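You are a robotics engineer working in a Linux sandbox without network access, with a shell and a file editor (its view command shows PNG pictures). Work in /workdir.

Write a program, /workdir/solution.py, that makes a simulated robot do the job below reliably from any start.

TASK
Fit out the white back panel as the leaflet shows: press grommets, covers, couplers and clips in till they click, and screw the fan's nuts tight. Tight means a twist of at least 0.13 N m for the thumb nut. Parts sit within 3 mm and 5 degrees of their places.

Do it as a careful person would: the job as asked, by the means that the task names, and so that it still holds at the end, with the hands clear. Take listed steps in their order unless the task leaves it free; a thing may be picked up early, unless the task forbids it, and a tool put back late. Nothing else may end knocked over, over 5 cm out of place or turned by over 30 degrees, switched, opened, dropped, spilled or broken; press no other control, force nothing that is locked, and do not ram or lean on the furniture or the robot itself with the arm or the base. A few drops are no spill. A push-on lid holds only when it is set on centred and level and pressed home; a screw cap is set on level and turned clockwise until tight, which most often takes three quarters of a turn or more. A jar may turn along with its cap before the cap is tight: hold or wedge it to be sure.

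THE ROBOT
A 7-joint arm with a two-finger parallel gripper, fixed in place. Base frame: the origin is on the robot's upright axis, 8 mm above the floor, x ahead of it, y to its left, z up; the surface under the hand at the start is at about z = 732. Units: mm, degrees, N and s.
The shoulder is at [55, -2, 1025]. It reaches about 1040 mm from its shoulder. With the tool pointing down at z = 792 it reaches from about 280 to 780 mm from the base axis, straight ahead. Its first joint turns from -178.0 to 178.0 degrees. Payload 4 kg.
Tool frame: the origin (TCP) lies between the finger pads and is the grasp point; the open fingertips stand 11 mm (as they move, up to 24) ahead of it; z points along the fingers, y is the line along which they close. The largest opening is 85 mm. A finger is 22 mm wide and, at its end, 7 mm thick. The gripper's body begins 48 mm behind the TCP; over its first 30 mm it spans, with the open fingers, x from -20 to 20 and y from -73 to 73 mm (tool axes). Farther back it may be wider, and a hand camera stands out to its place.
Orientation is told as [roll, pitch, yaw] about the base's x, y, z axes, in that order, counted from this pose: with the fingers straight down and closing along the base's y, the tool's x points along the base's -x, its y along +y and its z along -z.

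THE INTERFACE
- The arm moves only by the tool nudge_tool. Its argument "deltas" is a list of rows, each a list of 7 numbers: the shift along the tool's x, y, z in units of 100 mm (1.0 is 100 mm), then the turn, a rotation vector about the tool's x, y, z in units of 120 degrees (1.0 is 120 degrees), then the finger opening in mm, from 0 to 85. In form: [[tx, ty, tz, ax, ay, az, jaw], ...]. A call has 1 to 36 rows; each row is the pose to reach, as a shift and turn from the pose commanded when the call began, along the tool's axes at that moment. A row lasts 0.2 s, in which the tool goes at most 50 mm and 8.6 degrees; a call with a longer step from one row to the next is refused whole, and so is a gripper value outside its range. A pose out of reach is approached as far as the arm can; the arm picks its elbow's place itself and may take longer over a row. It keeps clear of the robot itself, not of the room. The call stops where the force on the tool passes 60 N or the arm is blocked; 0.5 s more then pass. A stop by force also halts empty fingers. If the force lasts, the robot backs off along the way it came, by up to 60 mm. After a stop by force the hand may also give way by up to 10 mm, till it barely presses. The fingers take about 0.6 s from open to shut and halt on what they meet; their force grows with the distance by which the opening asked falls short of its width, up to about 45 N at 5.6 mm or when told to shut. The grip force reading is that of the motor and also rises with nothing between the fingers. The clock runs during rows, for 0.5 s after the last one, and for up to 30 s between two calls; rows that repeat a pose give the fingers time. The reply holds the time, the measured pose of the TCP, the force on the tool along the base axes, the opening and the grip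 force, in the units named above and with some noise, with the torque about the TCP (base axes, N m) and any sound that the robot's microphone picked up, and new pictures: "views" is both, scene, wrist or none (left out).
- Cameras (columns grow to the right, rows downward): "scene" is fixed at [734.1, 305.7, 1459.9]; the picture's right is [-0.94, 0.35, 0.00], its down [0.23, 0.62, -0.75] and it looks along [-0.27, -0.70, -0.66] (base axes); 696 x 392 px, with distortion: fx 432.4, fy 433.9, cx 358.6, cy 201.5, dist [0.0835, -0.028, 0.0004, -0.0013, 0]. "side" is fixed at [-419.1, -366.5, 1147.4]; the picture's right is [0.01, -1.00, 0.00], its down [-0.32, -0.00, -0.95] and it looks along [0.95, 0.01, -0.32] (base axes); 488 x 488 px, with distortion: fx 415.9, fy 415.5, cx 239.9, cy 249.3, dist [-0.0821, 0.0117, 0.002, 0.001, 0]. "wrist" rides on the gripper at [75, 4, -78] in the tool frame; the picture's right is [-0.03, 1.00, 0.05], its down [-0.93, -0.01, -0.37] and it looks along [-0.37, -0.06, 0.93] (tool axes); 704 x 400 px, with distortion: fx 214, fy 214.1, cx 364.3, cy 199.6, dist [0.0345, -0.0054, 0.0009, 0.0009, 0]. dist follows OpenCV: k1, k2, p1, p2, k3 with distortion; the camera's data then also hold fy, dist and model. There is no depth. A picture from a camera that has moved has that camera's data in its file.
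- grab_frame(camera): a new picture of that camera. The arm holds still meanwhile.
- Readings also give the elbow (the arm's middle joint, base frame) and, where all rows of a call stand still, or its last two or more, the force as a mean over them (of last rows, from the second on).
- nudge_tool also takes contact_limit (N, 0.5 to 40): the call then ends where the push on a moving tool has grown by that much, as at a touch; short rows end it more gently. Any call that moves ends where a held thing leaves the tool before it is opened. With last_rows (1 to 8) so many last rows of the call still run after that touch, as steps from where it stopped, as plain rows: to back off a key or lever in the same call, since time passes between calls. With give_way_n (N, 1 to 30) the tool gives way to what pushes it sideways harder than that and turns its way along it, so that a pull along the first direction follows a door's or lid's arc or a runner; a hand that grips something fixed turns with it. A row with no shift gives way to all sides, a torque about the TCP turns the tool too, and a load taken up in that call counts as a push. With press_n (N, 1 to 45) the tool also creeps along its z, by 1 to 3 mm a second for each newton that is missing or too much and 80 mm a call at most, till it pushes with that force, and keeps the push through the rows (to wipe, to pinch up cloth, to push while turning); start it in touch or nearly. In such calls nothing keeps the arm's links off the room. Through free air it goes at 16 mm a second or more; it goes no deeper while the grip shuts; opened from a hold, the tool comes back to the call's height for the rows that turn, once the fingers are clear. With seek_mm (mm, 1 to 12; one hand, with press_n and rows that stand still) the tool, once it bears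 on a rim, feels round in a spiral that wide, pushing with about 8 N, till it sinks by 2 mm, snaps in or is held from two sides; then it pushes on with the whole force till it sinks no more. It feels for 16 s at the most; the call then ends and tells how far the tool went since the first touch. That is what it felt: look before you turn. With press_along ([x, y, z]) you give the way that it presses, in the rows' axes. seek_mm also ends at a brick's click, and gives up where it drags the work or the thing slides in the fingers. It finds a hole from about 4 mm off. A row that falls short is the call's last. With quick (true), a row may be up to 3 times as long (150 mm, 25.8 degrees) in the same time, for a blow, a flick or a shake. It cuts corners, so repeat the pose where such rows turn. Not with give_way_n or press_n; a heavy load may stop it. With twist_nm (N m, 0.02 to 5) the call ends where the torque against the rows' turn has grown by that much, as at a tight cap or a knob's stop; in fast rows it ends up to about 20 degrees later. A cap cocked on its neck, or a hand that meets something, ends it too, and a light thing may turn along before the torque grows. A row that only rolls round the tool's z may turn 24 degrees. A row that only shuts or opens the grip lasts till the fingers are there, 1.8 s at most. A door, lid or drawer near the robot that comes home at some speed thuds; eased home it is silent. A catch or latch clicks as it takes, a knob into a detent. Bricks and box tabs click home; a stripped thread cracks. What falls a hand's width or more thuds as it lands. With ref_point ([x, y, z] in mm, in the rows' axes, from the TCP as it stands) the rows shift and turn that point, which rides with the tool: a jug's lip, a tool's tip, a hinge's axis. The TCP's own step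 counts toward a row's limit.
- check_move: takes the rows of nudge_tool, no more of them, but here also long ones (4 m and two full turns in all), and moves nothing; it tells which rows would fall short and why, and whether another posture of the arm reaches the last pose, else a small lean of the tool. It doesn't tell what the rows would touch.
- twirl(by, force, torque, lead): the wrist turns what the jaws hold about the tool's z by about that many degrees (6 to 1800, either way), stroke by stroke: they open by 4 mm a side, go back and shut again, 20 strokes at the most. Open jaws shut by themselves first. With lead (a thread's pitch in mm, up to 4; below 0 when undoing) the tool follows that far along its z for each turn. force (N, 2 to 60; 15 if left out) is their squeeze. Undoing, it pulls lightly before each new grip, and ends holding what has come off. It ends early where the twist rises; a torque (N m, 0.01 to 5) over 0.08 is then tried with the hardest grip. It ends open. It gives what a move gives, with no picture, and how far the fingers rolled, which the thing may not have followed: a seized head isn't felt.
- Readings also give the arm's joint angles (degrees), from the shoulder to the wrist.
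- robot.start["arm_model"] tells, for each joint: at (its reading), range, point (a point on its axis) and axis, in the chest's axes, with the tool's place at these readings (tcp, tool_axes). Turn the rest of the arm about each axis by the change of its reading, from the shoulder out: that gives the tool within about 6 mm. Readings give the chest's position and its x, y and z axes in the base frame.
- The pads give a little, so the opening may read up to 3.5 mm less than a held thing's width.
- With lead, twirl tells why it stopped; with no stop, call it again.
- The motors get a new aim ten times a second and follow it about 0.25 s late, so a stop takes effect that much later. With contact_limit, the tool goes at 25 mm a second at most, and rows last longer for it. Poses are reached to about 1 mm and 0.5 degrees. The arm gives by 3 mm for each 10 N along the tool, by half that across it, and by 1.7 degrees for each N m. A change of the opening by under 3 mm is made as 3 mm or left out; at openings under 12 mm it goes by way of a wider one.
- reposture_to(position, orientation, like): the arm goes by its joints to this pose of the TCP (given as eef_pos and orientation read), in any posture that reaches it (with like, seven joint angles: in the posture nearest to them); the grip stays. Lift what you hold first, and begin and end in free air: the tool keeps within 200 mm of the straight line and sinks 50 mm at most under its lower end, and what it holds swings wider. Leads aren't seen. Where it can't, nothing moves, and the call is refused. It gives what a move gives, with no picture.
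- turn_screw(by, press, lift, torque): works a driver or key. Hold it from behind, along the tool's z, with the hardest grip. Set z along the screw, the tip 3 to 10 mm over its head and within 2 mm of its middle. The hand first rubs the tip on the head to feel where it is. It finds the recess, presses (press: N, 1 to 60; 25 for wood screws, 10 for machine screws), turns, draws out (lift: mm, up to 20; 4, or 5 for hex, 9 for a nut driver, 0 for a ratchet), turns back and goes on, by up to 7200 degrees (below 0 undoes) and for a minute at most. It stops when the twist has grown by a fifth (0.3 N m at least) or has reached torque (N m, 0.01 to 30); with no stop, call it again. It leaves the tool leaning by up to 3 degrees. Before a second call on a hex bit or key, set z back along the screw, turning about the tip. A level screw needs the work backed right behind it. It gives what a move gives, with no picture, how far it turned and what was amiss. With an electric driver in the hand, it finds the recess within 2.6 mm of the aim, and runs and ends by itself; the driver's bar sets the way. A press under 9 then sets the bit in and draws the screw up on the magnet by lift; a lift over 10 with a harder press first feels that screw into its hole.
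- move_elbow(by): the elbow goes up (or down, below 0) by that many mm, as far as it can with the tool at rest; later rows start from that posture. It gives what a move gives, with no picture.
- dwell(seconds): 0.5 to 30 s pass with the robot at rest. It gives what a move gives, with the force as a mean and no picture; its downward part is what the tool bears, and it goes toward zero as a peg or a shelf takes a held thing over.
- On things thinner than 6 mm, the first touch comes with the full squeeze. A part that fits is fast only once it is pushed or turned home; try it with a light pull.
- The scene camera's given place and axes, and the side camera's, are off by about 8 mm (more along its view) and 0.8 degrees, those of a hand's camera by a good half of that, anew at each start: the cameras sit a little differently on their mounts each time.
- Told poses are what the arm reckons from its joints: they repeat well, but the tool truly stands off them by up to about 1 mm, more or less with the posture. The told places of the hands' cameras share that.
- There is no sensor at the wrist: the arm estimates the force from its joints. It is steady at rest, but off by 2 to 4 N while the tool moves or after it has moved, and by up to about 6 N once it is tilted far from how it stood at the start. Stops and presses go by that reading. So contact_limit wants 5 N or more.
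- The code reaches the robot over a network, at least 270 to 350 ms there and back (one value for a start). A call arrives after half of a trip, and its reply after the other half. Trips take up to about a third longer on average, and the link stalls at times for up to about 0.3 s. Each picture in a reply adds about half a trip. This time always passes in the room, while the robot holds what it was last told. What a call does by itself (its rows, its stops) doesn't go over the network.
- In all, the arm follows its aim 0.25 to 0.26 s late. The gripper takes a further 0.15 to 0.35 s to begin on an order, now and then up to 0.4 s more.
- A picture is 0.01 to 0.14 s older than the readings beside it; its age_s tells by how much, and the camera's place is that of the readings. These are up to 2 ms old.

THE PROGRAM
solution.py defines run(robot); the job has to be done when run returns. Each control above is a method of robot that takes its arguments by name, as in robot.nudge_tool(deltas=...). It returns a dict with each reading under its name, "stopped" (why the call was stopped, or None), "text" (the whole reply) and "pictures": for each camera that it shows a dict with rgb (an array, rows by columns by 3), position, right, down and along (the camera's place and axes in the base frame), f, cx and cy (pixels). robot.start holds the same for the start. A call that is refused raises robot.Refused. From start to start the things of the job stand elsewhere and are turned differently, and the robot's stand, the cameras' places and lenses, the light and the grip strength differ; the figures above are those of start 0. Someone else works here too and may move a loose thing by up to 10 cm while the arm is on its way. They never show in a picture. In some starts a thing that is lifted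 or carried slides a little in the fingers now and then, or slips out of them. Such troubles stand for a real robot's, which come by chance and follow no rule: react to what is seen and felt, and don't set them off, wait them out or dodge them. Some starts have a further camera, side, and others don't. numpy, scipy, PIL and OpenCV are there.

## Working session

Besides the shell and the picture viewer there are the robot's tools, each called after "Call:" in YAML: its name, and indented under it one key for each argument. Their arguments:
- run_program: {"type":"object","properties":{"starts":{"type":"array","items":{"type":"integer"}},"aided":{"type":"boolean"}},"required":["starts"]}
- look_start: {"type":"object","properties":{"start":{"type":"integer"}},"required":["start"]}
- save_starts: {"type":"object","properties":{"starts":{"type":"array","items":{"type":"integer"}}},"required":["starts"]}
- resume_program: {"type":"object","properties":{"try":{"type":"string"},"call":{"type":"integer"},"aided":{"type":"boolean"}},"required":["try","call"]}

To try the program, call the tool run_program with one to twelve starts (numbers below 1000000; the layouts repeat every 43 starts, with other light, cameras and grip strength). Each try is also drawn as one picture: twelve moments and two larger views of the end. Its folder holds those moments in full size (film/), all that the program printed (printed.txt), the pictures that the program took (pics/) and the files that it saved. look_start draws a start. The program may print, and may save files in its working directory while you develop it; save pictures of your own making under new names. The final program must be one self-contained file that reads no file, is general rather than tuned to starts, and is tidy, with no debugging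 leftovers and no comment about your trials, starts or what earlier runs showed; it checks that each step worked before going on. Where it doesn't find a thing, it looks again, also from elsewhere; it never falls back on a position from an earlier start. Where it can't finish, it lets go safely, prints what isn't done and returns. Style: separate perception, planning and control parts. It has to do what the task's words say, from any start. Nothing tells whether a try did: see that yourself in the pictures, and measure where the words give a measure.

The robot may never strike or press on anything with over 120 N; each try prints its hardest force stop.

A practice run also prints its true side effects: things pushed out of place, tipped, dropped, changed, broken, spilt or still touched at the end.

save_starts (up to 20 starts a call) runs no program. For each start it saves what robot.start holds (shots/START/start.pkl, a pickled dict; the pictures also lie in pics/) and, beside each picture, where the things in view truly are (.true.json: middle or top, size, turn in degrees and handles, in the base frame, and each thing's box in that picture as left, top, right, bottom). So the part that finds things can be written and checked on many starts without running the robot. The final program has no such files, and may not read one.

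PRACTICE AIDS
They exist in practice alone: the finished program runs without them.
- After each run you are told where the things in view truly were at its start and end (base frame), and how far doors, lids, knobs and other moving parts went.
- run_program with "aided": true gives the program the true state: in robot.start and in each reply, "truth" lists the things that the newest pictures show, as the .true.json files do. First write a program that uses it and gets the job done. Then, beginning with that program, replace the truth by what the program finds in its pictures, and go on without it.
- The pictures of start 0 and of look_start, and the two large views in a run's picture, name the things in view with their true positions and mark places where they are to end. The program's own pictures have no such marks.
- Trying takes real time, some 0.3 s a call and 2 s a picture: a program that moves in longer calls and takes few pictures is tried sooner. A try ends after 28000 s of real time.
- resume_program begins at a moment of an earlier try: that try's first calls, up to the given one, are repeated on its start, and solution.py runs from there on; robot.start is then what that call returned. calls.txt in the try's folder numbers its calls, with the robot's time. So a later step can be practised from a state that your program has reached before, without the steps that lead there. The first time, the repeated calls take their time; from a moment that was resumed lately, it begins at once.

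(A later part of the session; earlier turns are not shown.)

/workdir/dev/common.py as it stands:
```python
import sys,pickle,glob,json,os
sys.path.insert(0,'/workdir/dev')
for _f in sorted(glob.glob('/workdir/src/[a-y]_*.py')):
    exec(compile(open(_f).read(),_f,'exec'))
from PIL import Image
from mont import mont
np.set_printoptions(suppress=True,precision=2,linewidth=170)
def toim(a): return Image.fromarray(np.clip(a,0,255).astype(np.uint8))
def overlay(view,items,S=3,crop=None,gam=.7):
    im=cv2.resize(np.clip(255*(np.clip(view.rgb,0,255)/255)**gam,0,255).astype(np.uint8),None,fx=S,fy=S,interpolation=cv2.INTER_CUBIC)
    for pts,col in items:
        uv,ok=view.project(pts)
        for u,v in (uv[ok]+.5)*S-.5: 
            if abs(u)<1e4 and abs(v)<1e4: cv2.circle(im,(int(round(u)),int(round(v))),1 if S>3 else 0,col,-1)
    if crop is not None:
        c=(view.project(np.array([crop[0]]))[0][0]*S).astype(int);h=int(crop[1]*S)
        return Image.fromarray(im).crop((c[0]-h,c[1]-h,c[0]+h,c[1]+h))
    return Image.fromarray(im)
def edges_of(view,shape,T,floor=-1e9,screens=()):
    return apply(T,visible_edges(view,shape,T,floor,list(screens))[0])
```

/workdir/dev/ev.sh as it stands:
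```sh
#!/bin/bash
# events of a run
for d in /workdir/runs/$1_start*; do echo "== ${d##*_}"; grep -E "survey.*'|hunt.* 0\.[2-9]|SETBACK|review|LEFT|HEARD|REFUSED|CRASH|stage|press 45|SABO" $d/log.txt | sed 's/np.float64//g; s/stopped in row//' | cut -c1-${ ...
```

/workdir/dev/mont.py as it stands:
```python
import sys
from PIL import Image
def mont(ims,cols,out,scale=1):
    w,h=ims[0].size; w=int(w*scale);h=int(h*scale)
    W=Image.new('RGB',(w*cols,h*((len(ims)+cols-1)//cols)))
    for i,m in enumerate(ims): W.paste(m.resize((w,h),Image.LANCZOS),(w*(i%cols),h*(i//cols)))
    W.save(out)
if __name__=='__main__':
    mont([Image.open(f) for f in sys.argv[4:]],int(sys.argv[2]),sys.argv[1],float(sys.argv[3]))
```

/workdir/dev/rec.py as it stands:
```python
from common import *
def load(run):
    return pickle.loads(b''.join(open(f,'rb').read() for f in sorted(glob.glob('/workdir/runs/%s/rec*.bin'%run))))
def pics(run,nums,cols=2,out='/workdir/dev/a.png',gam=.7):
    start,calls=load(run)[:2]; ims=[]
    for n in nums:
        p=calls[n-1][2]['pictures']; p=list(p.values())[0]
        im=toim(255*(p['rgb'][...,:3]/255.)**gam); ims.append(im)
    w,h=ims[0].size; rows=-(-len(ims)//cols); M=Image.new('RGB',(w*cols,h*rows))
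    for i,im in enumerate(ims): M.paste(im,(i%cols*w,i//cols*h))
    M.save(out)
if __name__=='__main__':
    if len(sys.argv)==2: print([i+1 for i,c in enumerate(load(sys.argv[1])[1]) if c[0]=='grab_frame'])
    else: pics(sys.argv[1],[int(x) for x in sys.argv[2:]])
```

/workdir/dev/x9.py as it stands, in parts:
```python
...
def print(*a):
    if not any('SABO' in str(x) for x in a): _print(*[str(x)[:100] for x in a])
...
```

```bash
cd /workdir && sed -n '/confirm nut 2/,$p' runs/015_start302/log.txt | sed 's/np.float64//g' | cut -c1-260 | head -70
```

```text
[967] confirm nut 2 [223.9, 7.3, -11.8, 0.0, 0.0] 0.86
[967] pick nut 2 goal  cost 0.8
[969]   straddle [223.9, 7.3, -11.8, 0.0, 0.0] yaw/lean 133 0 hover 0.91 [-0.07 -0.06 -0.03] [-54.5, 41.9, -4.7, 95.7, 5.1, 42.5, -0.1]
[972]   shut 17.50 18 [-0.4  -0.21  0.61] [-0.84  0.45 -0.33]
[976] SABO nut 2 [112.6, 43.0, 42.2, 13.9, 0.1]
[976] SETBACK nut 2 SABO the held thing left the tool [112.7, 43.4, 72.1, 88.9, 179.9] 0.00 [-43.3, 39.9, -7.9, 91.6, 6.6, 48.9, -0.5]
[984]   hunt nut 2 [112.6, 43.0, 8.0] 3 0.77 [140.9, 34.3, -4.3, -117.6, 0.0]
[984] pick nut 2 goal  cost 0.8
[986]   straddle [140.9, 34.3, -4.3, 17.4, 0.0] yaw/lean 105 0 hover 0.83 [0.1  0.54 0.05] [-40.4, 41.4, 2.3, 94.2, -2.5, 44.3, -30.8]
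[991]   shut 18.20 18 [-0.18  0.53 -0.1 ] [ 1.18 -0.02 -0.13]
[994]   inhand 0.76 [ 0.1  -0.11  0.34] [ 0.38  0.69 -0.  ] [-42.4, 39.9, -7.9, 91.7, 6.9, 48.5, -0.6]
[994]   panel 0.99 [-0.46  0.16  0.28] [0.02 0.05 0.07]
[1000]   touch h=4.2 [-0.23  0.42] [ 1.3  0.3 -0.2]
[1004]   straddle [104.6, 44.7, 28.3, -179.9, 0.0] yaw/lean 148 0 hover 0.57 [ 1.68 -0.53 -0.07] [-43.5, 39.7, -9.6, 90.9, 7.7, 50.2, -0.7]
[1009]   twirl h=2.6 [-0.43 -0.92] {'stopped': None, 'fingers rolled': 930.0, 'heard': None, 'torque': [0.2, 0.24, -0.05], 'joint angles': [-5.9, 51.6, 55.6, 93.7, -47.6, 61.1, -166.1]}
[1010]   twirl h=1.9 [-0.43  0.18] {'stopped': None, 'fingers rolled': 720.0, 'heard': None, 'torque': [-0.01, 0.26, -0.11], 'joint angles': [-5.2, 52.6, 57.4, 93.7, -49.1, 62.5, -165.2]}
[1011]   twirl h=3.3 [ 0.87 -1.02] {'stopped': 'the grip shut on nothing', 'fingers rolled': 501.0, 'heard': None, 'torque': [-0.08, 0.03, -0.1], 'joint angles': [-13.6, 46.2, 41.1, 93.1, -36.7, 55.0, -103.7]}
[1012] SETBACK nut 2 it does not get tight [105.0, 45.4, 78.5, -49.5, 179.0] 10.60 [-12.8, 44.3, 42.4, 92.4, -35.2, 57.3, -104.9]
[1022]   hunt nut 2 [104.6, 44.7, 8.0] 3 0.44 [13.6, -147.4, -24.8, 119.8, 19.6]
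[1029]   hunt nut 2 [15.7, -146.8, -18.7] 3 0.35 [7.7, -156.3, -17.4, 111.5, 95.2]
[1029]   review clip 3 3 0.55
[1029]   review nut 2 3 0.55
[1029] pick nut 2 stage tilt 0  cost 12.0
[1031]   review nut 2 1 0.43
[1031]   straddle [7.7, -156.3, -17.4, 116.7, 95.2] yaw/lean 79 -33 hover 0.39 [ 0.39 -0.08  0.78] [-56.9, 41.8, -7.5, 116.8, -27.8, 47.5, -26.5]
[1033] SETBACK nut 2 the fingers met something [31.2, -147.6, 4.5, 21.4, 146.7] 26.70 [-56.9, 45.4, -7.6, 116.9, -28.8, 44.1, -24.9]
[1042]   hunt nut 2 [7.7, -156.3, -20.0] 3 0.38 [22.4, -161.4, -18.9, -66.7, 67.6]
[1048]   hunt nut 2 [16.9, -163.8, -16.4] 3 0.36 [21.4, -152.4, -10.0, -58.8, 71.5]
[1048]   review nut 2 3 0.51
[1048] pick nut 2 goal  cost 13.2
[1049] SETBACK nut 2 the arm fell short [6.0, -194.9, 49.9, 14.2, 160.2] 26.70 [1.3, 23.7, -0.6, 144.9, 68.9, 21.2, -175.2]
[1059]   hunt nut 2 [21.4, -152.4, -20.0] 3 0.42 [7.8, -158.0, -11.4, 107.4, 95.8]
[1066]   hunt nut 2 [14.0, -156.1, -12.1] 3 0.38 [22.2, -158.5, -20.1, -54.4, 72.9]
[1066]   review nut 2 3 0.54
[1066] pick nut 2 stage tilt 73 rough cost 5.8
[1068]   review nut 2 1 0.38
[1068]   straddle [22.2, -158.5, -20.1, -26.5, 72.9] yaw/lean 60 -18 hover 0.40 [-0.36 -0.06  0.55] [-32.6, 31.1, 14.9, 133.2, -51.7, 32.9, -26.5]
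[1072] SETBACK nut 2 the fingers met something [23.4, -161.4, 9.2, 2.3, 161.9] 28.70 [-34.8, 34.7, 11.8, 133.5, -56.4, 29.4, -21.3]
[1080]   hunt nut 2 [22.2, -158.5, -20.0] 3 0.38 [18.7, -150.9, -15.0, -60.1, 78.7]
[1086]   hunt nut 2 [13.2, -154.1, -13.7] 3 0.42 [7.8, -158.9, -17.1, 121.4, 108.1]
[1086] pick nut 2 stage tilt 78  cost 6.5
[1088]   review nut 2 1 0.38
[1088]   straddle [7.8, -158.9, -17.1, 32.1, 108.1] yaw/lean 89 -18 hover 0.40 [-0.12 -0.04  0.34] [-30.3, 34.8, 13.6, 122.3, -33.3, 41.0, -19.8]
[1092]   shut 0.00 18 [-0.03  0.24  0.13] [ 2.21 -1.28 -0.83]
[1092] SETBACK nut 2 the fingers shut on nothing [28.1, -146.4, -0.4, 31.0, 162.0] 0.00 [-32.0, 39.0, 11.4, 122.9, -36.4, 36.6, -16.7]
[1100]   hunt nut 2 [7.8, -158.9, -20.0] 3 0.30 [-39.1, -155.2, -17.4, -170.6, 101.7]
[1106]   hunt nut 2 [-38.0, -161.5, -18.7] 3 0.25 [-37.0, -162.2, -26.8, 62.3, 0.0]
[1112]   hunt nut 2 [-37.0, -162.2, -20.3] 3 0.22 [-17.4, -161.3, -12.7, 86.1, 56.0]
[1118]   hunt nut 2 [110.0, -160.0, -20.0] 3 -0.47 
[1125]   hunt nut 2 [-110.0, -160.0, -20.0] 3 0.25 [-41.2, -164.7, -28.8, 179.1, 16.9]
[1131]   hunt nut 2 [-39.5, -163.7, -22.6] 3 0.25 [-37.1, -162.4, -26.6, 122.4, 0.0]
[1137]   hunt nut 2 [-37.1, -162.4, -20.1] 3 0.23 [-36.9, -162.2, -26.6, 122.3, 0.0]
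[1143]   hunt nut 2 [110.0, -20.0, 8.0] 3 0.26 [-33.0, -165.7, -20.3, -80.1, 55.5]
[1151]   hunt nut 2 [-38.2, -166.6, -16.6] 3 0.21 [-32.1, -167.8, -22.3, -80.8, 67.8]
[1157]   hunt nut 2 [-38.1, -168.8, -19.8] 3 0.23 [-20.7, -162.3, -11.6, 90.9, 62.3]
[1163]   hunt nut 2 [-110.0, -20.0, 8.0] 3 0.40 [-35.9, -172.0, -29.9, 122.2, 0.0]
[1169]   hunt nut 2 [-35.9, -172.0, -23.4] 3 0.21 [-20.9, -162.9, -11.7, 92.8, 64.4]
[1175]   hunt nut 2 [-15.1, -162.5, -8.9] 3 0.29 [-33.5, -167.6, -22.4, -80.1, 60.1]
[1181]   hunt nut 2 [110.0, 110.0, -20.0] 3 0.31 [81.0, 55.9, 0.3, 1.2, 47.0]
[1187]   hunt nut 2 [81.0, 51.1, 4.8] 3 0.44 [105.2, 44.6, 20.3, -57.8, 0.0]
[1187] pick nut 2 goal  cost 0.8
[1189]   straddle [105.2, 44.6, 20.3, -147.8, 0.0] yaw/lean 150 0 hover 0.76 [-0.1   0.14 -0.03] [-39.8, 39.8, -3.8, 92.0, 3.3, 48.1, 4.8]
[1192]   shut 18.20 18 [-0.56  0.13  0.79] [ 0.16 -0.98 -0.99]
[1195]   inhand 0.80 [0.7  0.09 0.37] [-0.28  4.7   0.  ] [-39.1, 39.5, -2.9, 91.3, 2.9, 49.2, 3.0]
[1197]   inhand 0.75 [ 0.51 -0.14  0.39] [ 0.05  3.16 -0.02] [-39.3, 42.7, -2.9, 85.1, 2.1, 57.0, 3.2]
[1199]   inhand 0.71 [ 0.05  0.06 -0.34] [-0.19  0.63  0.02] [-38.8, 44.6, -2.6, 81.5, 2.4, 61.4, 3.1]
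[1199]   panel 0.00 [0.91 0.3  0.1 ] [-0.05 -0.03 -0.47]
[1199] SETBACK nut 2 the panel is not seen where it was [105.9, 48.9, 72.0, 89.9, 172.5] 18.20 [-38.8, 44.6, -2.6, 81.5, 2.4, 61.4, 3.1]
[1203]   set down [116.7, 4.2, 55.6, -145.6, 8.6] 16.80 [-0.3 -0.6 -3.8]
[1212]   hunt nut 2 [116.7, 4.2, 8.0] 3 0.32 [90.2, -7.3, 25.4, 170.8, 89.1]
```

```bash
cd /workdir && grep -h -E "twirl h" runs/015_*/log.txt runs/013_start20*/log.txt | sed "s/'stopped': //; s/'fingers rolled': //; s/'heard': None, //; s/'joint angles': //; s/the twist at the wrist rose to the torque asked for/TIGHT/" | cut -c1-150 | head -50; cd dev && python3 - <<'E'
import rec
st,calls,kept=rec.load('015_start302')
for n in range(1004,1013):
    c=calls[n-1]
    if c[0]=='grab_frame': print(n,'grab'); continue
    print(n,c[0],{k:v for k,v in c[1].items() if k!='deltas'},c[2]['text'].replace('\n',' | ')[:520] if c[0]=='twirl' else (c[2]['eef_pos'],c[2]['orientation'],c[2]['finger_gap'],c[2]['wrist_force']))
print([i+1 for i,c in enumerate(calls) if c[0]=='grab_frame' and (175<i<202 or 1000<i<1023)])
E
```

```text
[798]   twirl h=3.2 [-0.39 -0.02] {None, 900.0, 'torque': [0.02, 0.51, -0.13], [-29.8, 58.9, 44.2, 65.1, -39.5, 70.4, -155.0]}
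[799]   twirl h=1.9 [ 0.11 -0.12] {None, 910.0, 'torque': [-0.01, 0.54, -0.14], [-28.2, 59.5, 47.4, 66.4, -42.5, 70.1, -163.0]}
[800]   twirl h=2.1 [-0.49  1.08] {'TIGHT', 327.0, 'torque': [0.07, 0.53, -0.13], [-29.5, 58.0, 43.0, 66.9, -38.3, 67.9, -141.2]}
[849]   twirl h=2.4 [-0.11 -0.63] {None, 900.0, 'torque': [0.18, 0.48, -0.37], [-38.5, 62.4, 37.9, 52.7, -34.8, 73.5, -158.1]}
[850]   twirl h=0.7 [ 1.39 -0.03] {None, 900.0, 'torque': [-0.23, 0.27, -0.17], [-37.1, 63.4, 40.9, 52.1, -36.5, 74.5, -158.0]}
[851]   twirl h=0.4 [ 0.19 -0.13] {'TIGHT', 373.0, 'torque': [-0.17, 0.14, -0.22], [-48.3, 59.2, 9.1, 52.6, -7.6, 67.8, -9.3]}
[954]   twirl h=3.6 [-0.91  0.04] {None, 930.0, 'torque': [0.21, 0.23, -0.13], [2.2, 49.4, 59.1, 102.2, -49.6, 59.3, -165.6]}
[955]   twirl h=2.0 [-0.71 -0.66] {None, 900.0, 'torque': [0.1, 0.19, -0.22], [2.6, 49.8, 60.0, 102.8, -51.1, 59.3, -164.7]}
[956]   twirl h=2.6 [-0.21  0.04] {'TIGHT', 336.0, 'torque': [0.23, 0.25, 0.02], [-2.4, 44.8, 49.6, 103.1, -43.7, 52.8, -125.7]}
[1009]   twirl h=2.6 [-0.43 -0.92] {None, 930.0, 'torque': [0.2, 0.24, -0.05], [-5.9, 51.6, 55.6, 93.7, -47.6, 61.1, -166.1]}
[1010]   twirl h=1.9 [-0.43  0.18] {None, 720.0, 'torque': [-0.01, 0.26, -0.11], [-5.2, 52.6, 57.4, 93.7, -49.1, 62.5, -165.2]}
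[1011]   twirl h=3.3 [ 0.87 -1.02] {'the grip shut on nothing', 501.0, 'torque': [-0.08, 0.03, -0.1], [-13.6, 46.2, 41.1, 93.1, -36.7, 55.0, -103.7]}
[479]   twirl h=2.8 [0.22 0.13] {None, 920.0, 'torque': [-0.06, 0.28, 0.08], [-28.7, 54.6, 54.5, 81.5, -46.3, 67.9, -162.6]}
[480]   twirl h=2.0 [-0.28  0.83] {None, 900.0, 'torque': [-0.04, 0.03, -0.22], [-27.5, 55.1, 56.0, 82.1, -47.1, 67.8, -162.4]}
[481]   twirl h=2.4 [0.32 0.53] {'TIGHT', 341.0, 'torque': [-0.08, 0.16, -0.07], [-30.3, 51.9, 48.8, 82.8, -41.7, 63.4, -132.8]}
[515]   twirl h=2.1 [ 0.83 -0.29] {None, 910.0, 'torque': [-0.07, 0.23, 0.09], [-37.0, 56.7, 48.4, 71.0, -41.5, 69.2, -156.2]}
[516]   twirl h=2.2 [0.63 0.81] {None, 900.0, 'torque': [0.23, 0.24, -0.18], [-36.0, 57.8, 50.8, 70.3, -42.7, 70.9, -155.8]}
[517]   twirl h=2.2 [ 0.13 -0.29] {'TIGHT', 361.0, 'torque': [0.16, 0.12, 0.08], [-53.3, 50.6, 12.1, 69.1, -9.6, 61.5, -5.1]}
[501]   twirl h=2.4 [-1.48 -0.1 ] {None, 890.0, 'torque': [0.12, -0.01, 0.06], [-21.1, 58.3, 41.8, 64.7, -37.7, 70.1, -154.7]}
[502]   twirl h=1.2 [-0.98 -0.7 ] {None, 910.0, 'torque': [-0.09, -0.32, -0.09], [-20.0, 59.1, 45.0, 65.1, -41.0, 70.9, -163.5]}
[503]   twirl h=1.2 [-0.38 -0.4 ] {'TIGHT', 341.0, 'torque': [0.16, -0.47, 0.07], [-21.0, 58.2, 41.4, 65.1, -37.4, 69.2, -146.6]}
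[560]   twirl h=2.0 [ 0.19 -0.49] {None, 890.0, 'torque': [-0.34, -0.21, -0.01], [-29.7, 63.3, 35.9, 48.8, -33.1, 75.9, -158.8]}
[561]   twirl h=1.5 [ 0.19 -0.59] {None, 900.0, 'torque': [0.2, -0.3, 0.02], [-29.0, 63.0, 37.3, 50.4, -34.6, 74.8, -157.6]}
[562]   twirl h=1.8 [-0.01  0.61] {'TIGHT', 372.0, 'torque': [-0.1, -0.36, -0.03], [-39.7, 60.2, 6.4, 49.4, -6.5, 70.4, -7.7]}
[475]   twirl h=2.4 [ 0.13 -1.08] {None, 920.0, 'torque': [-0.2, 0.28, 0.01], [-27.2, 55.1, 53.2, 81.7, -46.3, 66.4, -162.3]}
[476]   twirl h=1.1 [ 0.33 -1.28] {None, 900.0, 'torque': [0.1, 0.15, -0.07], [-26.6, 55.4, 54.4, 82.6, -48.0, 66.1, -161.3]}
[477]   twirl h=0.8 [ 0.33 -0.28] {'TIGHT', 336.0, 'torque': [-0.02, 0.13, -0.15], [-30.6, 51.4, 44.2, 83.2, -39.5, 60.3, -117.5]}
[530]   twirl h=4.5 [ 0.07 -0.18] {None, 900.0, 'torque': [0.0, -0.11, -0.37], [-34.8, 57.6, 49.5, 71.3, -43.6, 69.0, -159.2]}
[531]   twirl h=3.5 [ 0.77 -0.48] {None, 900.0, 'torque': [-0.03, 0.14, -0.13], [-34.4, 58.4, 50.7, 70.6, -44.4, 70.0, -159.6]}
[532]   twirl h=3.6 [ 0.47 -0.88] {'TIGHT', 373.0, 'torque': [0.18, 0.15, 0.01], [-50.8, 51.1, 14.1, 69.9, -13.1, 60.0, -16.0]}
[452]   twirl h=2.0 [0.4  1.25] {None, 920.0, 'torque': [0.21, 0.03, -0.2], [-26.5, 54.5, 59.4, 90.2, -50.2, 64.5, -164.7]}
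[453]   twirl h=1.0 [0.6  0.15] {None, 900.0, 'torque': [0.23, 0.03, -0.12], [-25.8, 55.6, 60.7, 89.5, -50.4, 65.6, -165.7]}
[454]   twirl h=1.2 [1.9  0.15] {'TIGHT', 336.0, 'torque': [0.11, -0.29, -0.16], [-30.4, 50.9, 49.9, 89.1, -41.6, 60.0, -122.3]}
[487]   twirl h=1.2 [ 1.01 -1.52] {None, 910.0, 'torque': [0.03, 0.16, -0.16], [-36.1, 55.9, 51.7, 78.8, -44.7, 65.8, -159.4]}
[488]   twirl h=0.0 [ 0.81 -1.62] {None, 900.0, 'torque': [0.42, 0.03, -0.13], [-35.0, 57.3, 54.5, 78.3, -46.8, 67.6, -158.8]}
[489]   twirl h=-1.4 [ 1.41 -1.82] {'TIGHT', 361.0, 'torque': [0.13, -0.02, -0.29], [-54.2, 48.2, 14.2, 77.7, -12.1, 55.0, -8.8]}
[373]   twirl h=2.9 [-0.89  0.53] {None, 920.0, 'torque': [0.21, -0.46, 0.07], [-35.1, 51.7, 61.0, 95.4, -49.5, 64.5, -160.5]}
[374]   twirl h=1.2 [0.21 0.33] {None, 900.0, 'torque': [0.36, -0.24, 0.11], [-34.5, 52.4, 62.7, 96.1, -51.8, 65.0, -159.4]}
[375]   twirl h=1.2 [-0.39 -0.07] {'TIGHT', 327.0, 'torque': [0.04, -0.32, -0.06], [-37.5, 48.7, 55.4, 96.4, -46.4, 60.0, -129.4]}
[412]   twirl h=3.1 [-1.03  0.65] {None, 920.0, 'torque': [0.63, -0.34, -0.19], [-43.4, 54.2, 56.9, 85.1, -48.2, 67.3, -163.0]}
[413]   twirl h=1.6 [-0.83  0.25] {None, 900.0, 'torque': [0.41, -0.25, -0.05], [-42.1, 54.8, 59.0, 86.3, -50.3, 66.9, -162.4]}
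[414]   twirl h=1.4 [-0.73  0.05] {'TIGHT', 331.0, 'torque': [0.04, -0.16, 0.03], [-43.3, 53.1, 55.0, 86.1, -46.4, 64.4, -142.6]}
[412]   twirl h=2.5 [-0.3   0.01] {None, 900.0, 'torque': [0.1, 0.05, 0.06], [-45.3, 61.3, 46.7, 61.3, -41.4, 73.3, -162.6]}
[413]   twirl h=0.5 [-1.1  -0.89] {None, 900.0, 'torque': [-0.02, 0.37, -0.09], [-45.6, 61.5, 47.0, 61.4, -42.5, 73.4, -161.8]}
[414]   twirl h=0.4 [-1.9  -0.79] {'TIGHT', 336.0, 'torque': [-0.06, 0.21, 0.09], [-49.1, 59.3, 37.7, 61.2, -34.7, 70.5, -119.5]}
[449]   twirl h=2.8 [ 1.34 -0.43] {None, 890.0, 'torque': [0.25, 0.24, 0.04], [-55.2, 65.3, 37.1, 44.8, -33.8, 77.7, -158.6]}
[450]   twirl h=0.7 [0.04 0.17] {None, 900.0, 'torque': [0.27, 0.09, 0.12], [-55.3, 65.7, 37.9, 44.8, -34.9, 78.0, -158.6]}
[451]   twirl h=-0.6 [ 0.14 -0.33] {'TIGHT', 373.0, 'torque': [0.21, 0.32, -0.01], [-63.2, 63.1, 11.7, 44.4, -10.6, 73.5, -17.6]}
[381]   twirl h=2.4 [-0.28  0.01] {None, 920.0, 'torque': [0.03, 0.28, 0.12], [-29.7, 53.5, 56.9, 89.1, -49.1, 64.4, -160.1]}
[382]   twirl h=0.8 [-0.38  0.41] {None, 900.0, 'torque': [0.06, 0.15, 0.16], [-28.3, 54.3, 58.7, 89.4, -49.8, 64.6, -160.0]}Traceback (most recent call last):
  File "<stdin>", line 2, in <module>
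  File "/workdir/dev/rec.py", line 3, in load
    return pickle.loads(b''.join(open(f,'rb').read() for f in sorted(glob.glob('/workdir/runs/%s/rec*.bin'%run))))
           ~~~~~~~~~~~~^^^^^^^^^^^^^^^^^^^^^^^^^^^^^^^^^^^^^^^^^^^^^^^^^^^^^^^^^^^^^^^^^^^^^^^^^^^^^^^^^^^^^^^^^^^
_pickle.UnpicklingError: A load persistent id instruction was encountered, but no persistent_load function was specified.
```

```bash
cd /workdir && sed -i "s|for f in sorted(glob.glob('/workdir/runs/%s/rec\*.bin'%run))|for f in sorted(glob.glob('/workdir/runs/%s/rec*.bin'%run),key=lambda f:(len(f),f))|" dev/rec.py && ls -la runs/015_start302 | head -20; free -g | head -2; cd dev && python3 - <<'E'
import rec
st,calls,kept=rec.load('015_start302')
for n in range(1004,1013):
    c=calls[n-1]
    if c[0]=='grab_frame': print(n,'grab'); continue
    print(n,c[0],{k:v for k,v in c[1].items() if k!='deltas'},c[2]['text'].replace('\n',' | ')[:520] if c[0]=='twirl' else (c[2]['eef_pos'],c[2]['orientation'],c[2]['finger_gap'],c[2]['wrist_force']))
g=[i+1 for i,c in enumerate(calls) if c[0]=='grab_frame' and (175<i<202 or 1000<i<1023)]
print(g)
for n in g:
    print(n,[(t['name'][:6],t['centre'],t.get('yaw')) for t in calls[n-1][2]['truth'] if (t['name']=='thumb nut' and n>900) or (t['name']=='aerial coupler' and n<900)])
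rec.pics('015_start302',g[:6])
E
```

```text
total 491184
drwxr-xr-x  4 agent agent     4096 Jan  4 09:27 .
drwxr-xr-x 48 agent agent     4096 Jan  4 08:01 ..
-rw-r--r--  1 agent agent    38131 Jan  1  1970 calls.txt
drwxr-xr-x  2 agent agent     4096 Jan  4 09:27 film
-rw-r--r--  1 agent agent  1589827 Jan  1  1970 film.png
-rw-r--r--  1 agent agent    30095 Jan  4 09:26 log.txt
drwxr-xr-x  2 agent agent    36864 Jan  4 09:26 pics
-rw-r--r--  1 agent agent      474 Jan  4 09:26 printed.txt
-rw-r--r--  1 agent agent 38000000 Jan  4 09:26 rec0.bin
-rw-r--r--  1 agent agent 38000000 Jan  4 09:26 rec1.bin
-rw-r--r--  1 agent agent 38000000 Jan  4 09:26 rec10.bin
-rw-r--r--  1 agent agent 38000000 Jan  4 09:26 rec11.bin
-rw-r--r--  1 agent agent 38000000 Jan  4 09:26 rec12.bin
-rw-r--r--  1 agent agent  7064486 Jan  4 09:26 rec13.bin
-rw-r--r--  1 agent agent 38000000 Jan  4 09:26 rec2.bin
-rw-r--r--  1 agent agent 38000000 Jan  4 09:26 rec3.bin
-rw-r--r--  1 agent agent 38000000 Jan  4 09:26 rec4.bin
-rw-r--r--  1 agent agent 38000000 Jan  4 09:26 rec5.bin
-rw-r--r--  1 agent agent 38000000 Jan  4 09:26 rec6.bin
               total        used        free      shared  buff/cache   available
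Mem:               3           0           2           0           1           3
1004 grab
1005 nudge_tool {'views': 'none'} ([461.9, -305.6, 828.6], [-0.2, -0.2, 147.7], 27.7, [2.0, 0.8, -0.9])
1006 nudge_tool {'views': 'none', 'contact_limit': 8} ([461.5, -305.7, 818.2], [0.1, 0.2, 147.7], 27.7, [0.8, -0.2, 0.0])
1007 nudge_tool {'views': 'none'} ([461.6, -305.7, 818.3], [0.1, 0.2, 147.7], 18.2, [1.0, -0.3, 0.0])
1008 nudge_tool {'views': 'none', 'press_n': 5.0, 'press_along': [-0.003490651415223733, -0.0017453177327606355, 0.9999923845803574]} ([461.6, -305.7, 818.3], [0.1, 0.2, 147.7], 18.2, [-0.3, 0.5, 5.5])
1009 twirl {'by': 1800, 'force': 15, 'torque': 0.22, 'lead': 0.7} time_s: 2929.4 | eef_pos: [461.1, -306.5, 816.9] | orientation: [0.0, 0.0, -62.1] | wrist_force: [1.3, -0.6, -0.7] | mean force: [1.42, -0.55, -0.69] | torque: [0.2, 0.24, -0.05] | finger_gap: 27.1 | gripper_force: 0.0 | joint angles: [-5.9, 51.6, 55.6, 93.7, -47.6, 61.1, -166.1] | elbow: [390.1, -42.1, 1282.0] | chest position: [0.1, 0.0, 1024.8] | chest axes: [[1.0, 0.0, 0.0], [0.0, 1.0, 0.0], [0.0, 0.0, 1.0]] | fingers rolled: 930.0 | strokes: 6
1010 twirl {'by': 1800, 'force': 15, 'torque': 0.22, 'lead': 0.7} time_s: 2997.9 | eef_pos: [461.1, -305.4, 816.2] | orientation: [0.0, 0.2, -62.2] | wrist_force: [1.1, 0.0, -1.3] | mean force: [0.84, -0.13, -1.31] | torque: [-0.01, 0.26, -0.11] | finger_gap: 26.4 | gripper_force: 0.1 | joint angles: [-5.2, 52.6, 57.4, 93.7, -49.1, 62.5, -165.2] | elbow: [395.2, -39.1, 1276.0] | chest position: [0.1, 0.0, 1024.8] | chest axes: [[1.0, 0.0, 0.0], [0.0, 1.0, 0.0], [0.0, 0.0, 1.0]] | fingers rolled: 720.0 | strokes: 5
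1011 twirl {'by': 1800, 'force': 15, 'torque': 0.22, 'lead': 0.7} time_s: 3057.1 | eef_pos: [462.4, -306.6, 817.6] | orientation: [0.7, -0.7, 8.3] | wrist_force: [0.6, 0.1, -1.5] | mean force: [0.91, -0.21, 0.16] | torque: [-0.08, 0.03, -0.1] | finger_gap: 9.9 | gripper_force: 43.8 | joint angles: [-13.6, 46.2, 41.1, 93.1, -36.7, 55.0, -103.7] | elbow: [357.0, -79.0, 1313.0] | chest position: [0.1, 0.0, 1024.8] | chest axes: [[1.0, 0.0, 0.0], [0.0, 1.0, 0.0], [0.0, 0.0, 1.0]] | fingers rolled: 501.0 | strokes: 4 | stopped: the grip shut on nothing
1012 nudge_tool {'views': 'none'} ([461.9, -306.3, 839.2], [0.6, -0.8, 8.3], 10.6, [0.8, 0.5, -1.7])
[185, 187, 189, 191, 193, 195, 197, 199, 201, 1004, 1017, 1020, 1022]
185 [('aerial', [342.0, -108.0, 744.0], 34.0)]
187 [('aerial', [342.0, -108.0, 744.0], 34.0)]
189 [('aerial', [342.0, -108.0, 744.0], 34.0)]
191 [('aerial', [342.0, -108.0, 744.0], 34.0)]
193 [('aerial', [342.0, -108.0, 744.0], 34.0)]
195 [('aerial', [342.0, -108.0, 744.0], 34.0)]
197 [('aerial', [342.0, -108.0, 744.0], 34.0)]
199 [('aerial', [342.0, -108.0, 744.0], 34.0)]
201 [('aerial', [342.0, -108.0, 744.0], 34.0)]
1004 [('thumb ', [461.0, -306.0, 795.0], 19.0), ('thumb ', [449.0, -251.0, 791.0], 5.0)]
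1017 [('thumb ', [461.0, -306.0, 791.0], 12.0), ('thumb ', [449.0, -251.0, 791.0], 5.0)]
1020 [('thumb ', [461.0, -306.0, 791.0], 12.0), ('thumb ', [449.0, -251.0, 791.0], 5.0)]
1022 [('thumb ', [461.0, -306.0, 791.0], 12.0), ('thumb ', [449.0, -251.0, 791.0], 5.0)]
```

View /workdir/dev/a.png

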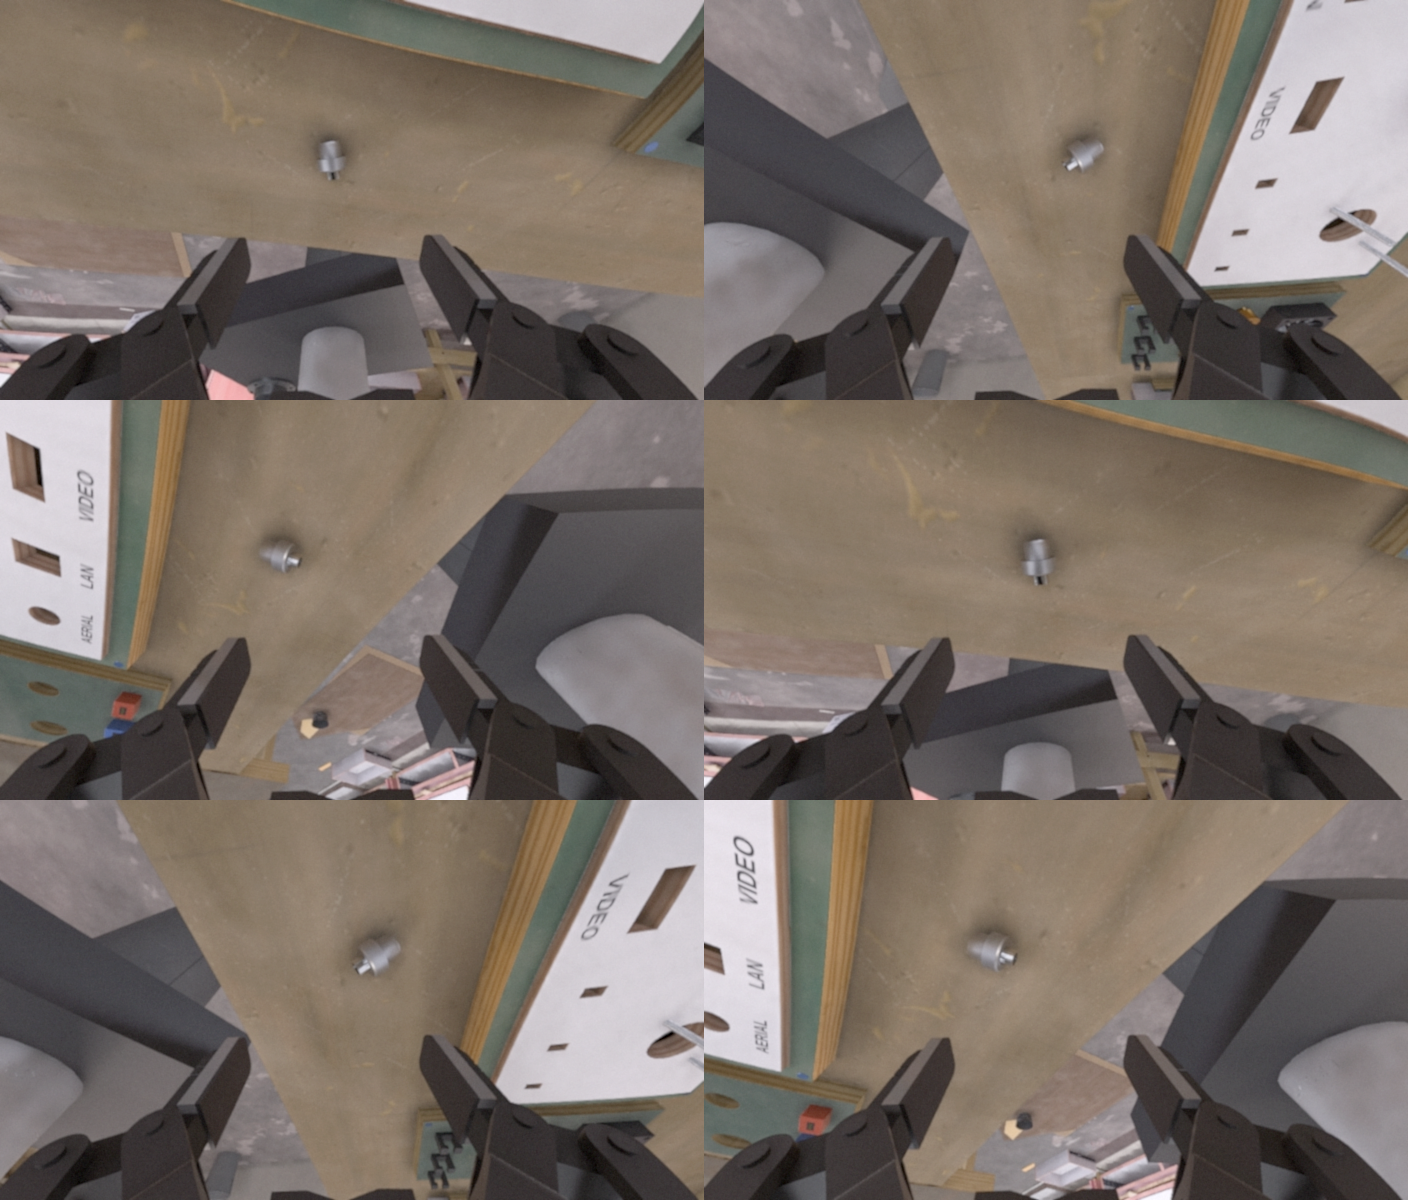

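```bash
cd /workdir && cat dev/t27.py dev/common.py
dev/ev.sh 015 125 | grep -v -E "^\[[0-9]+\] (HEARD|LEFT)|SETBACK.*SABO|review" | awk '/== start302/{p=1} /== start303/{p=0} !p' | head -120
```

```text
# replay the kept hunts of a run with the present search: t27.py RUN [first last]
from rec import *
import time
def mk(item):
    src,T,tool,gap=item; v=View(src); v.pose=T; v.screens=[(fingers(round(gap)),tool),(PALM,tool)]; return v
def setup(k):
    S=Scene(k['panel']); S.leaflet=(S.leaflet[0],k['leaflet'])
    for p,(n,T,slot,lead,done) in zip(S.parts,k['parts']): p.pose,p.slot,p.lead,p.done=T,slot,lead,done
    refs=[mk(r) for r in k['refs']]
    for v in refs: v.screens+=[(p.kind.shape,p.slot) for p in S.parts if p.slot is not None]+[(STUDS,S.panel)]
    views=[mk(v) for v in k['views']]; part=[p for p in S.parts if p.name==k['name']][0]
    c=k.get('spot')
    if c is None: c=np.r_[np.mean([v.eye for v in views[1:]],0)[:2],S.panel[2,3]]
    return S,refs,views,part,c
def loc(S,T):
    D=inverse(S.panel)@T; return [round(float(x),1) for x in (*D[:3,3],yaw_of(D),tilt_of(D))]
if __name__=='__main__':
    K=load(sys.argv[1])[2]; lo,hi=[int(a) for a in sys.argv[2:4]] or (0,9999)
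    for k in K:
        if k['tag']=='hunt' and lo<=k['call']<=hi and len(k['views'])>1:
            S,refs,views,part,c=setup(k); t=time.time()
            if len(sys.argv)>4: c=S.goal(part)[:3,3]
            m,T=search(views,refs,S,part,c)
            print(k['call'],part.name,loc(S,pose(c))[:2],'%.2f'%m,T is not None and loc(S,T),'%.0fs'%(time.time()-t),flush=True)
import sys,pickle,glob,json,os
sys.path.insert(0,'/workdir/dev')
for _f in sorted(glob.glob('/workdir/src/[a-y]_*.py')):
    exec(compile(open(_f).read(),_f,'exec'))
from PIL import Image
from mont import mont
np.set_printoptions(suppress=True,precision=2,linewidth=170)
def toim(a): return Image.fromarray(np.clip(a,0,255).astype(np.uint8))
def overlay(view,items,S=3,crop=None,gam=.7):
    im=cv2.resize(np.clip(255*(np.clip(view.rgb,0,255)/255)**gam,0,255).astype(np.uint8),None,fx=S,fy=S,interpolation=cv2.INTER_CUBIC)
    for pts,col in items:
        uv,ok=view.project(pts)
        for u,v in (uv[ok]+.5)*S-.5: 
            if abs(u)<1e4 and abs(v)<1e4: cv2.circle(im,(int(round(u)),int(round(v))),1 if S>3 else 0,col,-1)
    if crop is not None:
        c=(view.project(np.array([crop[0]]))[0][0]*S).astype(int);h=int(crop[1]*S)
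        return Image.fromarray(im).crop((c[0]-h,c[1]-h,c[0]+h,c[1]+h))
    return Image.fromarray(im)
def edges_of(view,shape,T,floor=-1e9,screens=()):
    return apply(T,visible_edges(view,shape,T,floor,list(screens))[0])
== start301
[21] survey ((122.0), (-6.0)) ['clip 3']
[91]   hunt clip 3 [320.0, -20.0, -4.0] 3 0.22 [495.1, -37.5, -16.8, 0.2, 56.8]
[92] SETBACK large grommet the arm fell short [490.8, -59.2, 37.7, 51.3, 178.9] 86.00 [-81.2, 71.4, 19.8, 28.8, -18.0, 80.7, 
[100]   hunt large grommet [-328.0, 59.7, -4.0] 3 0.58 [-328.0, 59.7, -12.2, -163.3, 0.0]
[166]   hunt clip 3 [320.0, -20.0, -4.0] 3 0.23 [494.7, -46.4, -16.2, 0.1, 53.2]
[208]   hunt clip 3 [-110.0, -20.0, 8.0] 3 0.22 [79.9, 21.9, 5.5, 6.4, 81.4]
[214]   hunt clip 3 [78.8, 24.7, 5.9] 3 0.24 [277.3, -95.0, 7.7, -133.2, 167.0]
[220]   hunt clip 3 [276.8, -94.5, 4.8] 3 0.32 [285.4, -95.6, -12.0, 0.4, 1.3]
[238]   hunt clip 3 [110.0, -20.0, 8.0] 3 0.37 [286.3, -95.9, -12.7, -177.8, 0.0]
[244]   hunt clip 3 [286.3, -95.9, -9.7] 3 0.38 [285.2, -95.8, -12.5, 0.4, 1.7]
[361] SABO aerial coupler [-185.5, -59.3, 17.4, -10.4, 0.1]
[369]   hunt aerial coupler [-185.5, -59.3, -20.0] 3 0.66 [-181.1, -58.7, -16.2, 91.6, 53.4]
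[369] pick aerial coupler stage tilt 0  cost 3.1
[386]   hunt aerial coupler [0.4, -159.9, -20.0] 3 0.70 [0.7, -159.4, -18.2, -103.8, 0.0]
[420] SABO network coupler [-262.8, -90.5, 15.8, 0.1, 0.2]
[428]   hunt network coupler [-262.8, -90.6, -4.0] 3 0.84 [-266.4, -85.5, -1.2, 6.8, 0.0]
[550]   hunt clip 3 [320.0, -20.0, -4.0] 3 0.22 [495.2, -45.9, -16.8, 0.1, 41.7]
[568]   hunt clip 3 [110.0, -20.0, 8.0] 3 0.20 [206.4, -252.4, -10.1, -89.8, 108.4]
[628]   hunt clip 3 [285.2, -95.8, -4.0] 3 0.38 [285.3, -95.4, -11.8, 0.5, 0.0]
[634]   hunt clip 3 [285.3, -95.4, -8.8] 3 0.34 [285.1, -96.5, -12.3, -0.2, 3.9]
[692] SABO guard [139.5, 30.4, 41.6, 1.3, 0.1]
[700]   hunt guard [139.5, 30.4, 8.0] 3 0.81 [140.2, 32.2, -0.0, 0.0, 0.0]
[732] SABO nut 1 [72.9, 2.7, 41.7, 14.7, 0.1]
[740]   hunt nut 1 [72.9, 2.7, 8.0] 3 0.49 [111.6, -26.2, -0.9, 78.0, 6.6]
[746]   hunt nut 1 [112.2, -25.8, 5.6] 3 0.44 [108.5, -25.4, -4.8, 77.7, 14.5]
[764] SETBACK nut 1 something has been moved [64.5, 5.6, 73.8, 88.4, 179.7] 25.60 [-50.0, 52.7, -2.2, 63.0, 1.6, 64.4, -0.4]
[772]   hunt nut 1 [64.7, 5.8, 8.0] 3 0.50 [62.9, 20.1, 23.8, -133.1, 0.0]
[819] SABO nut 2 [226.8, 7.3, -5.9, 11.0, 0.2]
[827]   hunt nut 2 [226.8, 7.3, -4.0] 3 0.86 [227.9, 6.7, -12.3, -103.9, 0.0]
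== start303
[35] SABO large grommet [-306.6, 57.0, 7.9, -1.4, 0.1]
[43]   hunt large grommet [-306.6, 57.0, -4.0] 3 0.59 [-327.7, 60.2, -12.0, -157.9, 0.0]
[78] SABO small grommet [-115.7, 45.3, 36.5, -17.0, 0.9]
[86]   hunt small grommet [-115.7, 45.3, 8.0] 3 0.67 [-124.4, 50.5, 17.3, -109.5, 64.5]
[177] SABO aerial coupler [-197.4, -62.8, 18.1, -18.9, 0.4]
[185]   hunt aerial coupler [-197.4, -62.8, -20.0] 3 0.61 [-186.5, -63.5, -16.9, 91.1, 69.5]
[185] pick aerial coupler stage tilt 0  cost 7.4
[206]   hunt aerial coupler [0.1, -160.5, -20.0] 3 0.66 [1.1, -160.5, -17.4, -98.4, 0.0]
[380] SABO fan [188.1, 51.7, 6.2, 6.6, 0.2]
[388]   hunt fan [188.1, 51.7, -20.0] 3 0.69 [194.0, 58.0, -16.1, -90.1, 30.0]
[446] SABO nut 1 [160.8, 3.1, 5.9, 4.9, 0.3]
[454]   hunt nut 1 [160.8, 3.1, 3.0] 3 0.88 [161.0, 3.4, -4.9, -98.0, 0.0]
== start304
[115] SABO small cover [-31.8, 25.6, 22.9, -14.2, 0.1]
[123]   hunt small cover [-31.8, 25.6, 8.0] 3 0.69 [-46.7, 41.9, 8.0, -136.5, 3.5]
[163] SABO aerial coupler [-286.3, -83.1, 19.5, -3.4, 0.4]
[171]   hunt aerial coupler [-286.3, -83.1, -4.0] 3 0.56 [-270.5, -62.4, -1.2, -155.3, 69.3]
[171] pick aerial coupler stage tilt 0  cost 6.7
[189]   hunt aerial coupler [-0.1, -159.0, -20.0] 3 0.65 [-0.5, -158.9, -17.5, 61.0, 0.0]
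[226] SABO network coupler [-262.7, -89.4, 16.1, -0.2, 0.2]
[234]   hunt network coupler [-262.7, -89.4, -4.0] 3 0.61 [-285.4, -92.9, -3.2, -108.3, 115.9]
[234] pick network coupler stage tilt 116 rough cost 4.9
[250]   hunt network coupler [0.1, -160.4, -20.0] 3 0.83 [-1.0, -145.7, -17.6, 52.2, 89.1]
[285] SABO video coupler [-46.9, -51.1, 29.2, -0.1, 0.1]
[293]   hunt video coupler [-46.9, -51.1, 8.0] 3 0.82 [-54.2, -144.8, -19.3, 43.7, 87.1]
[299]   hunt video coupler [-54.2, -144.8, -19.3] 3 0.72 [-54.1, -144.9, -19.6, -137.2, 88.9]
[299] pick video coupler stage tilt 0  cost 12.5
[319]   hunt video coupler [-0.5, -160.1, -20.0] 3 0.83 [-1.2, -160.1, -16.7, -77.4, 0.0]
[345]   press 45 h=-0.5 [0.71 0.23] [-12.64   8.17  43.77] 0.00 snap None
[526] SABO nut 2 [175.8, 16.9, 2.9, 7.7, 0.2]
[534]   hunt nut 2 [175.8, 16.9, -20.0] 3 0.76 [175.6, 16.8, -27.8, -59.3, 0.0]
== start305
[117] SABO small cover [-232.8, -19.0, 14.1, -1.3, 0.9]
[130]   hunt small cover [1.5, -164.2, -20.0] 3 0.78 [-29.3, -130.3, -10.2, 127.3, 89.8]
[136]   hunt small cover [-28.2, -129.3, -10.2] 3 0.77 [-29.3, -130.3, -10.6, 127.6, 89.4]
[136] pick small cover stage tilt 0  cost 9.1
[154]   hunt small cover [0.1, -159.9, -20.0] 3 0.90 [-0.2, -159.6, -20.2, 139.0, 0.0]
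[193] SABO aerial coupler [-150.1, -51.3, 18.9, -25.6, 0.1]
[205]   hunt aerial coupler [0.4, -159.2, -20.0] 3 0.75 [0.1, -158.9, -17.8, -40.9, 0.0]
[275]   press 45 h=-0.7 [-0.62  0.06] [-11.08  11.74  43.7 ] 0.00 snap None
[346] SABO clip 3 [124.7, -46.1, 18.6, 0.1, 0.2]
[354]   hunt clip 3 [124.7, -46.1, 8.0] 3 0.86 [125.2, -46.9, 1.2, -179.1, 0.0]
[375] SABO fan [154.0, 33.8, 32.5, -1.2, 0.3]
[383]   hunt fan [154.0, 33.7, 3.0] 3 0.69 [186.7, 22.7, -3.1, -0.1, 150.5]
[383] pick fan stage tilt 78  cost 6.2
[400]   hunt fan [0.5, -159.6, -20.0] 3 0.74 [-4.6, -160.9, -2.7, -73.0, 90.0]
[498] SABO nut 2 [161.0, 25.9, 10.1, 10.5, 0.2]
[506]   hunt nut 2 [160.9, 25.9, 3.0] 3 0.91 [160.5, 26.0, -4.8, -161.0, 0.0]
== start306
[203] SABO video coupler [-12.0, -43.0, 18.1, -0.2, 0.1]
[211]   hunt video coupler [-12.0, -43.0, 8.0] 3 0.75 [-11.7, -43.5, 1.0, -0.3, 2.2]
[216]   press 45 h=-0.9 [-0.02 -0.32] [-8.33 10.01 43.85] 0.00 snap None
[235] SABO clip 1 [78.4, -54.1, 17.9, 0.1, 0.3]
[247]   hunt clip 1 [-0.2, -159.4, -20.0] 3 0.77 [-0.0, -158.8, -18.3, 5.2, 0.0]
[282] SABO clip 2 [234.2, -83.1, 19.2, 0.5, 0.1]
[291]   hunt clip 2 [234.2, -83.1, -4.0] 3 0.70 [212.2, -18.3, -5.1, 44.8, 90.3]
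[297]   hunt clip 2 [214.7, -20.1, -5.1] 3 0.72 [212.2, -18.4, -4.5, -118.4, 90.2]
[370] SABO fan [85.0, 24.9, 42.2, 0.2, 0.1]
[378]   hunt fan [85.0, 24.9, 8.0] 3 0.88 [85.0, 25.8, -0.1, -180.0, 0.0]
[420] SABO nut 1 [181.8, -23.7, 9.4, 15.9, 0.2]
[429]   hunt nut 1 [181.8, -23.7, -20.0] 3 0.90 [182.0, -23.7, -28.0, -103.2, 0.0]
```

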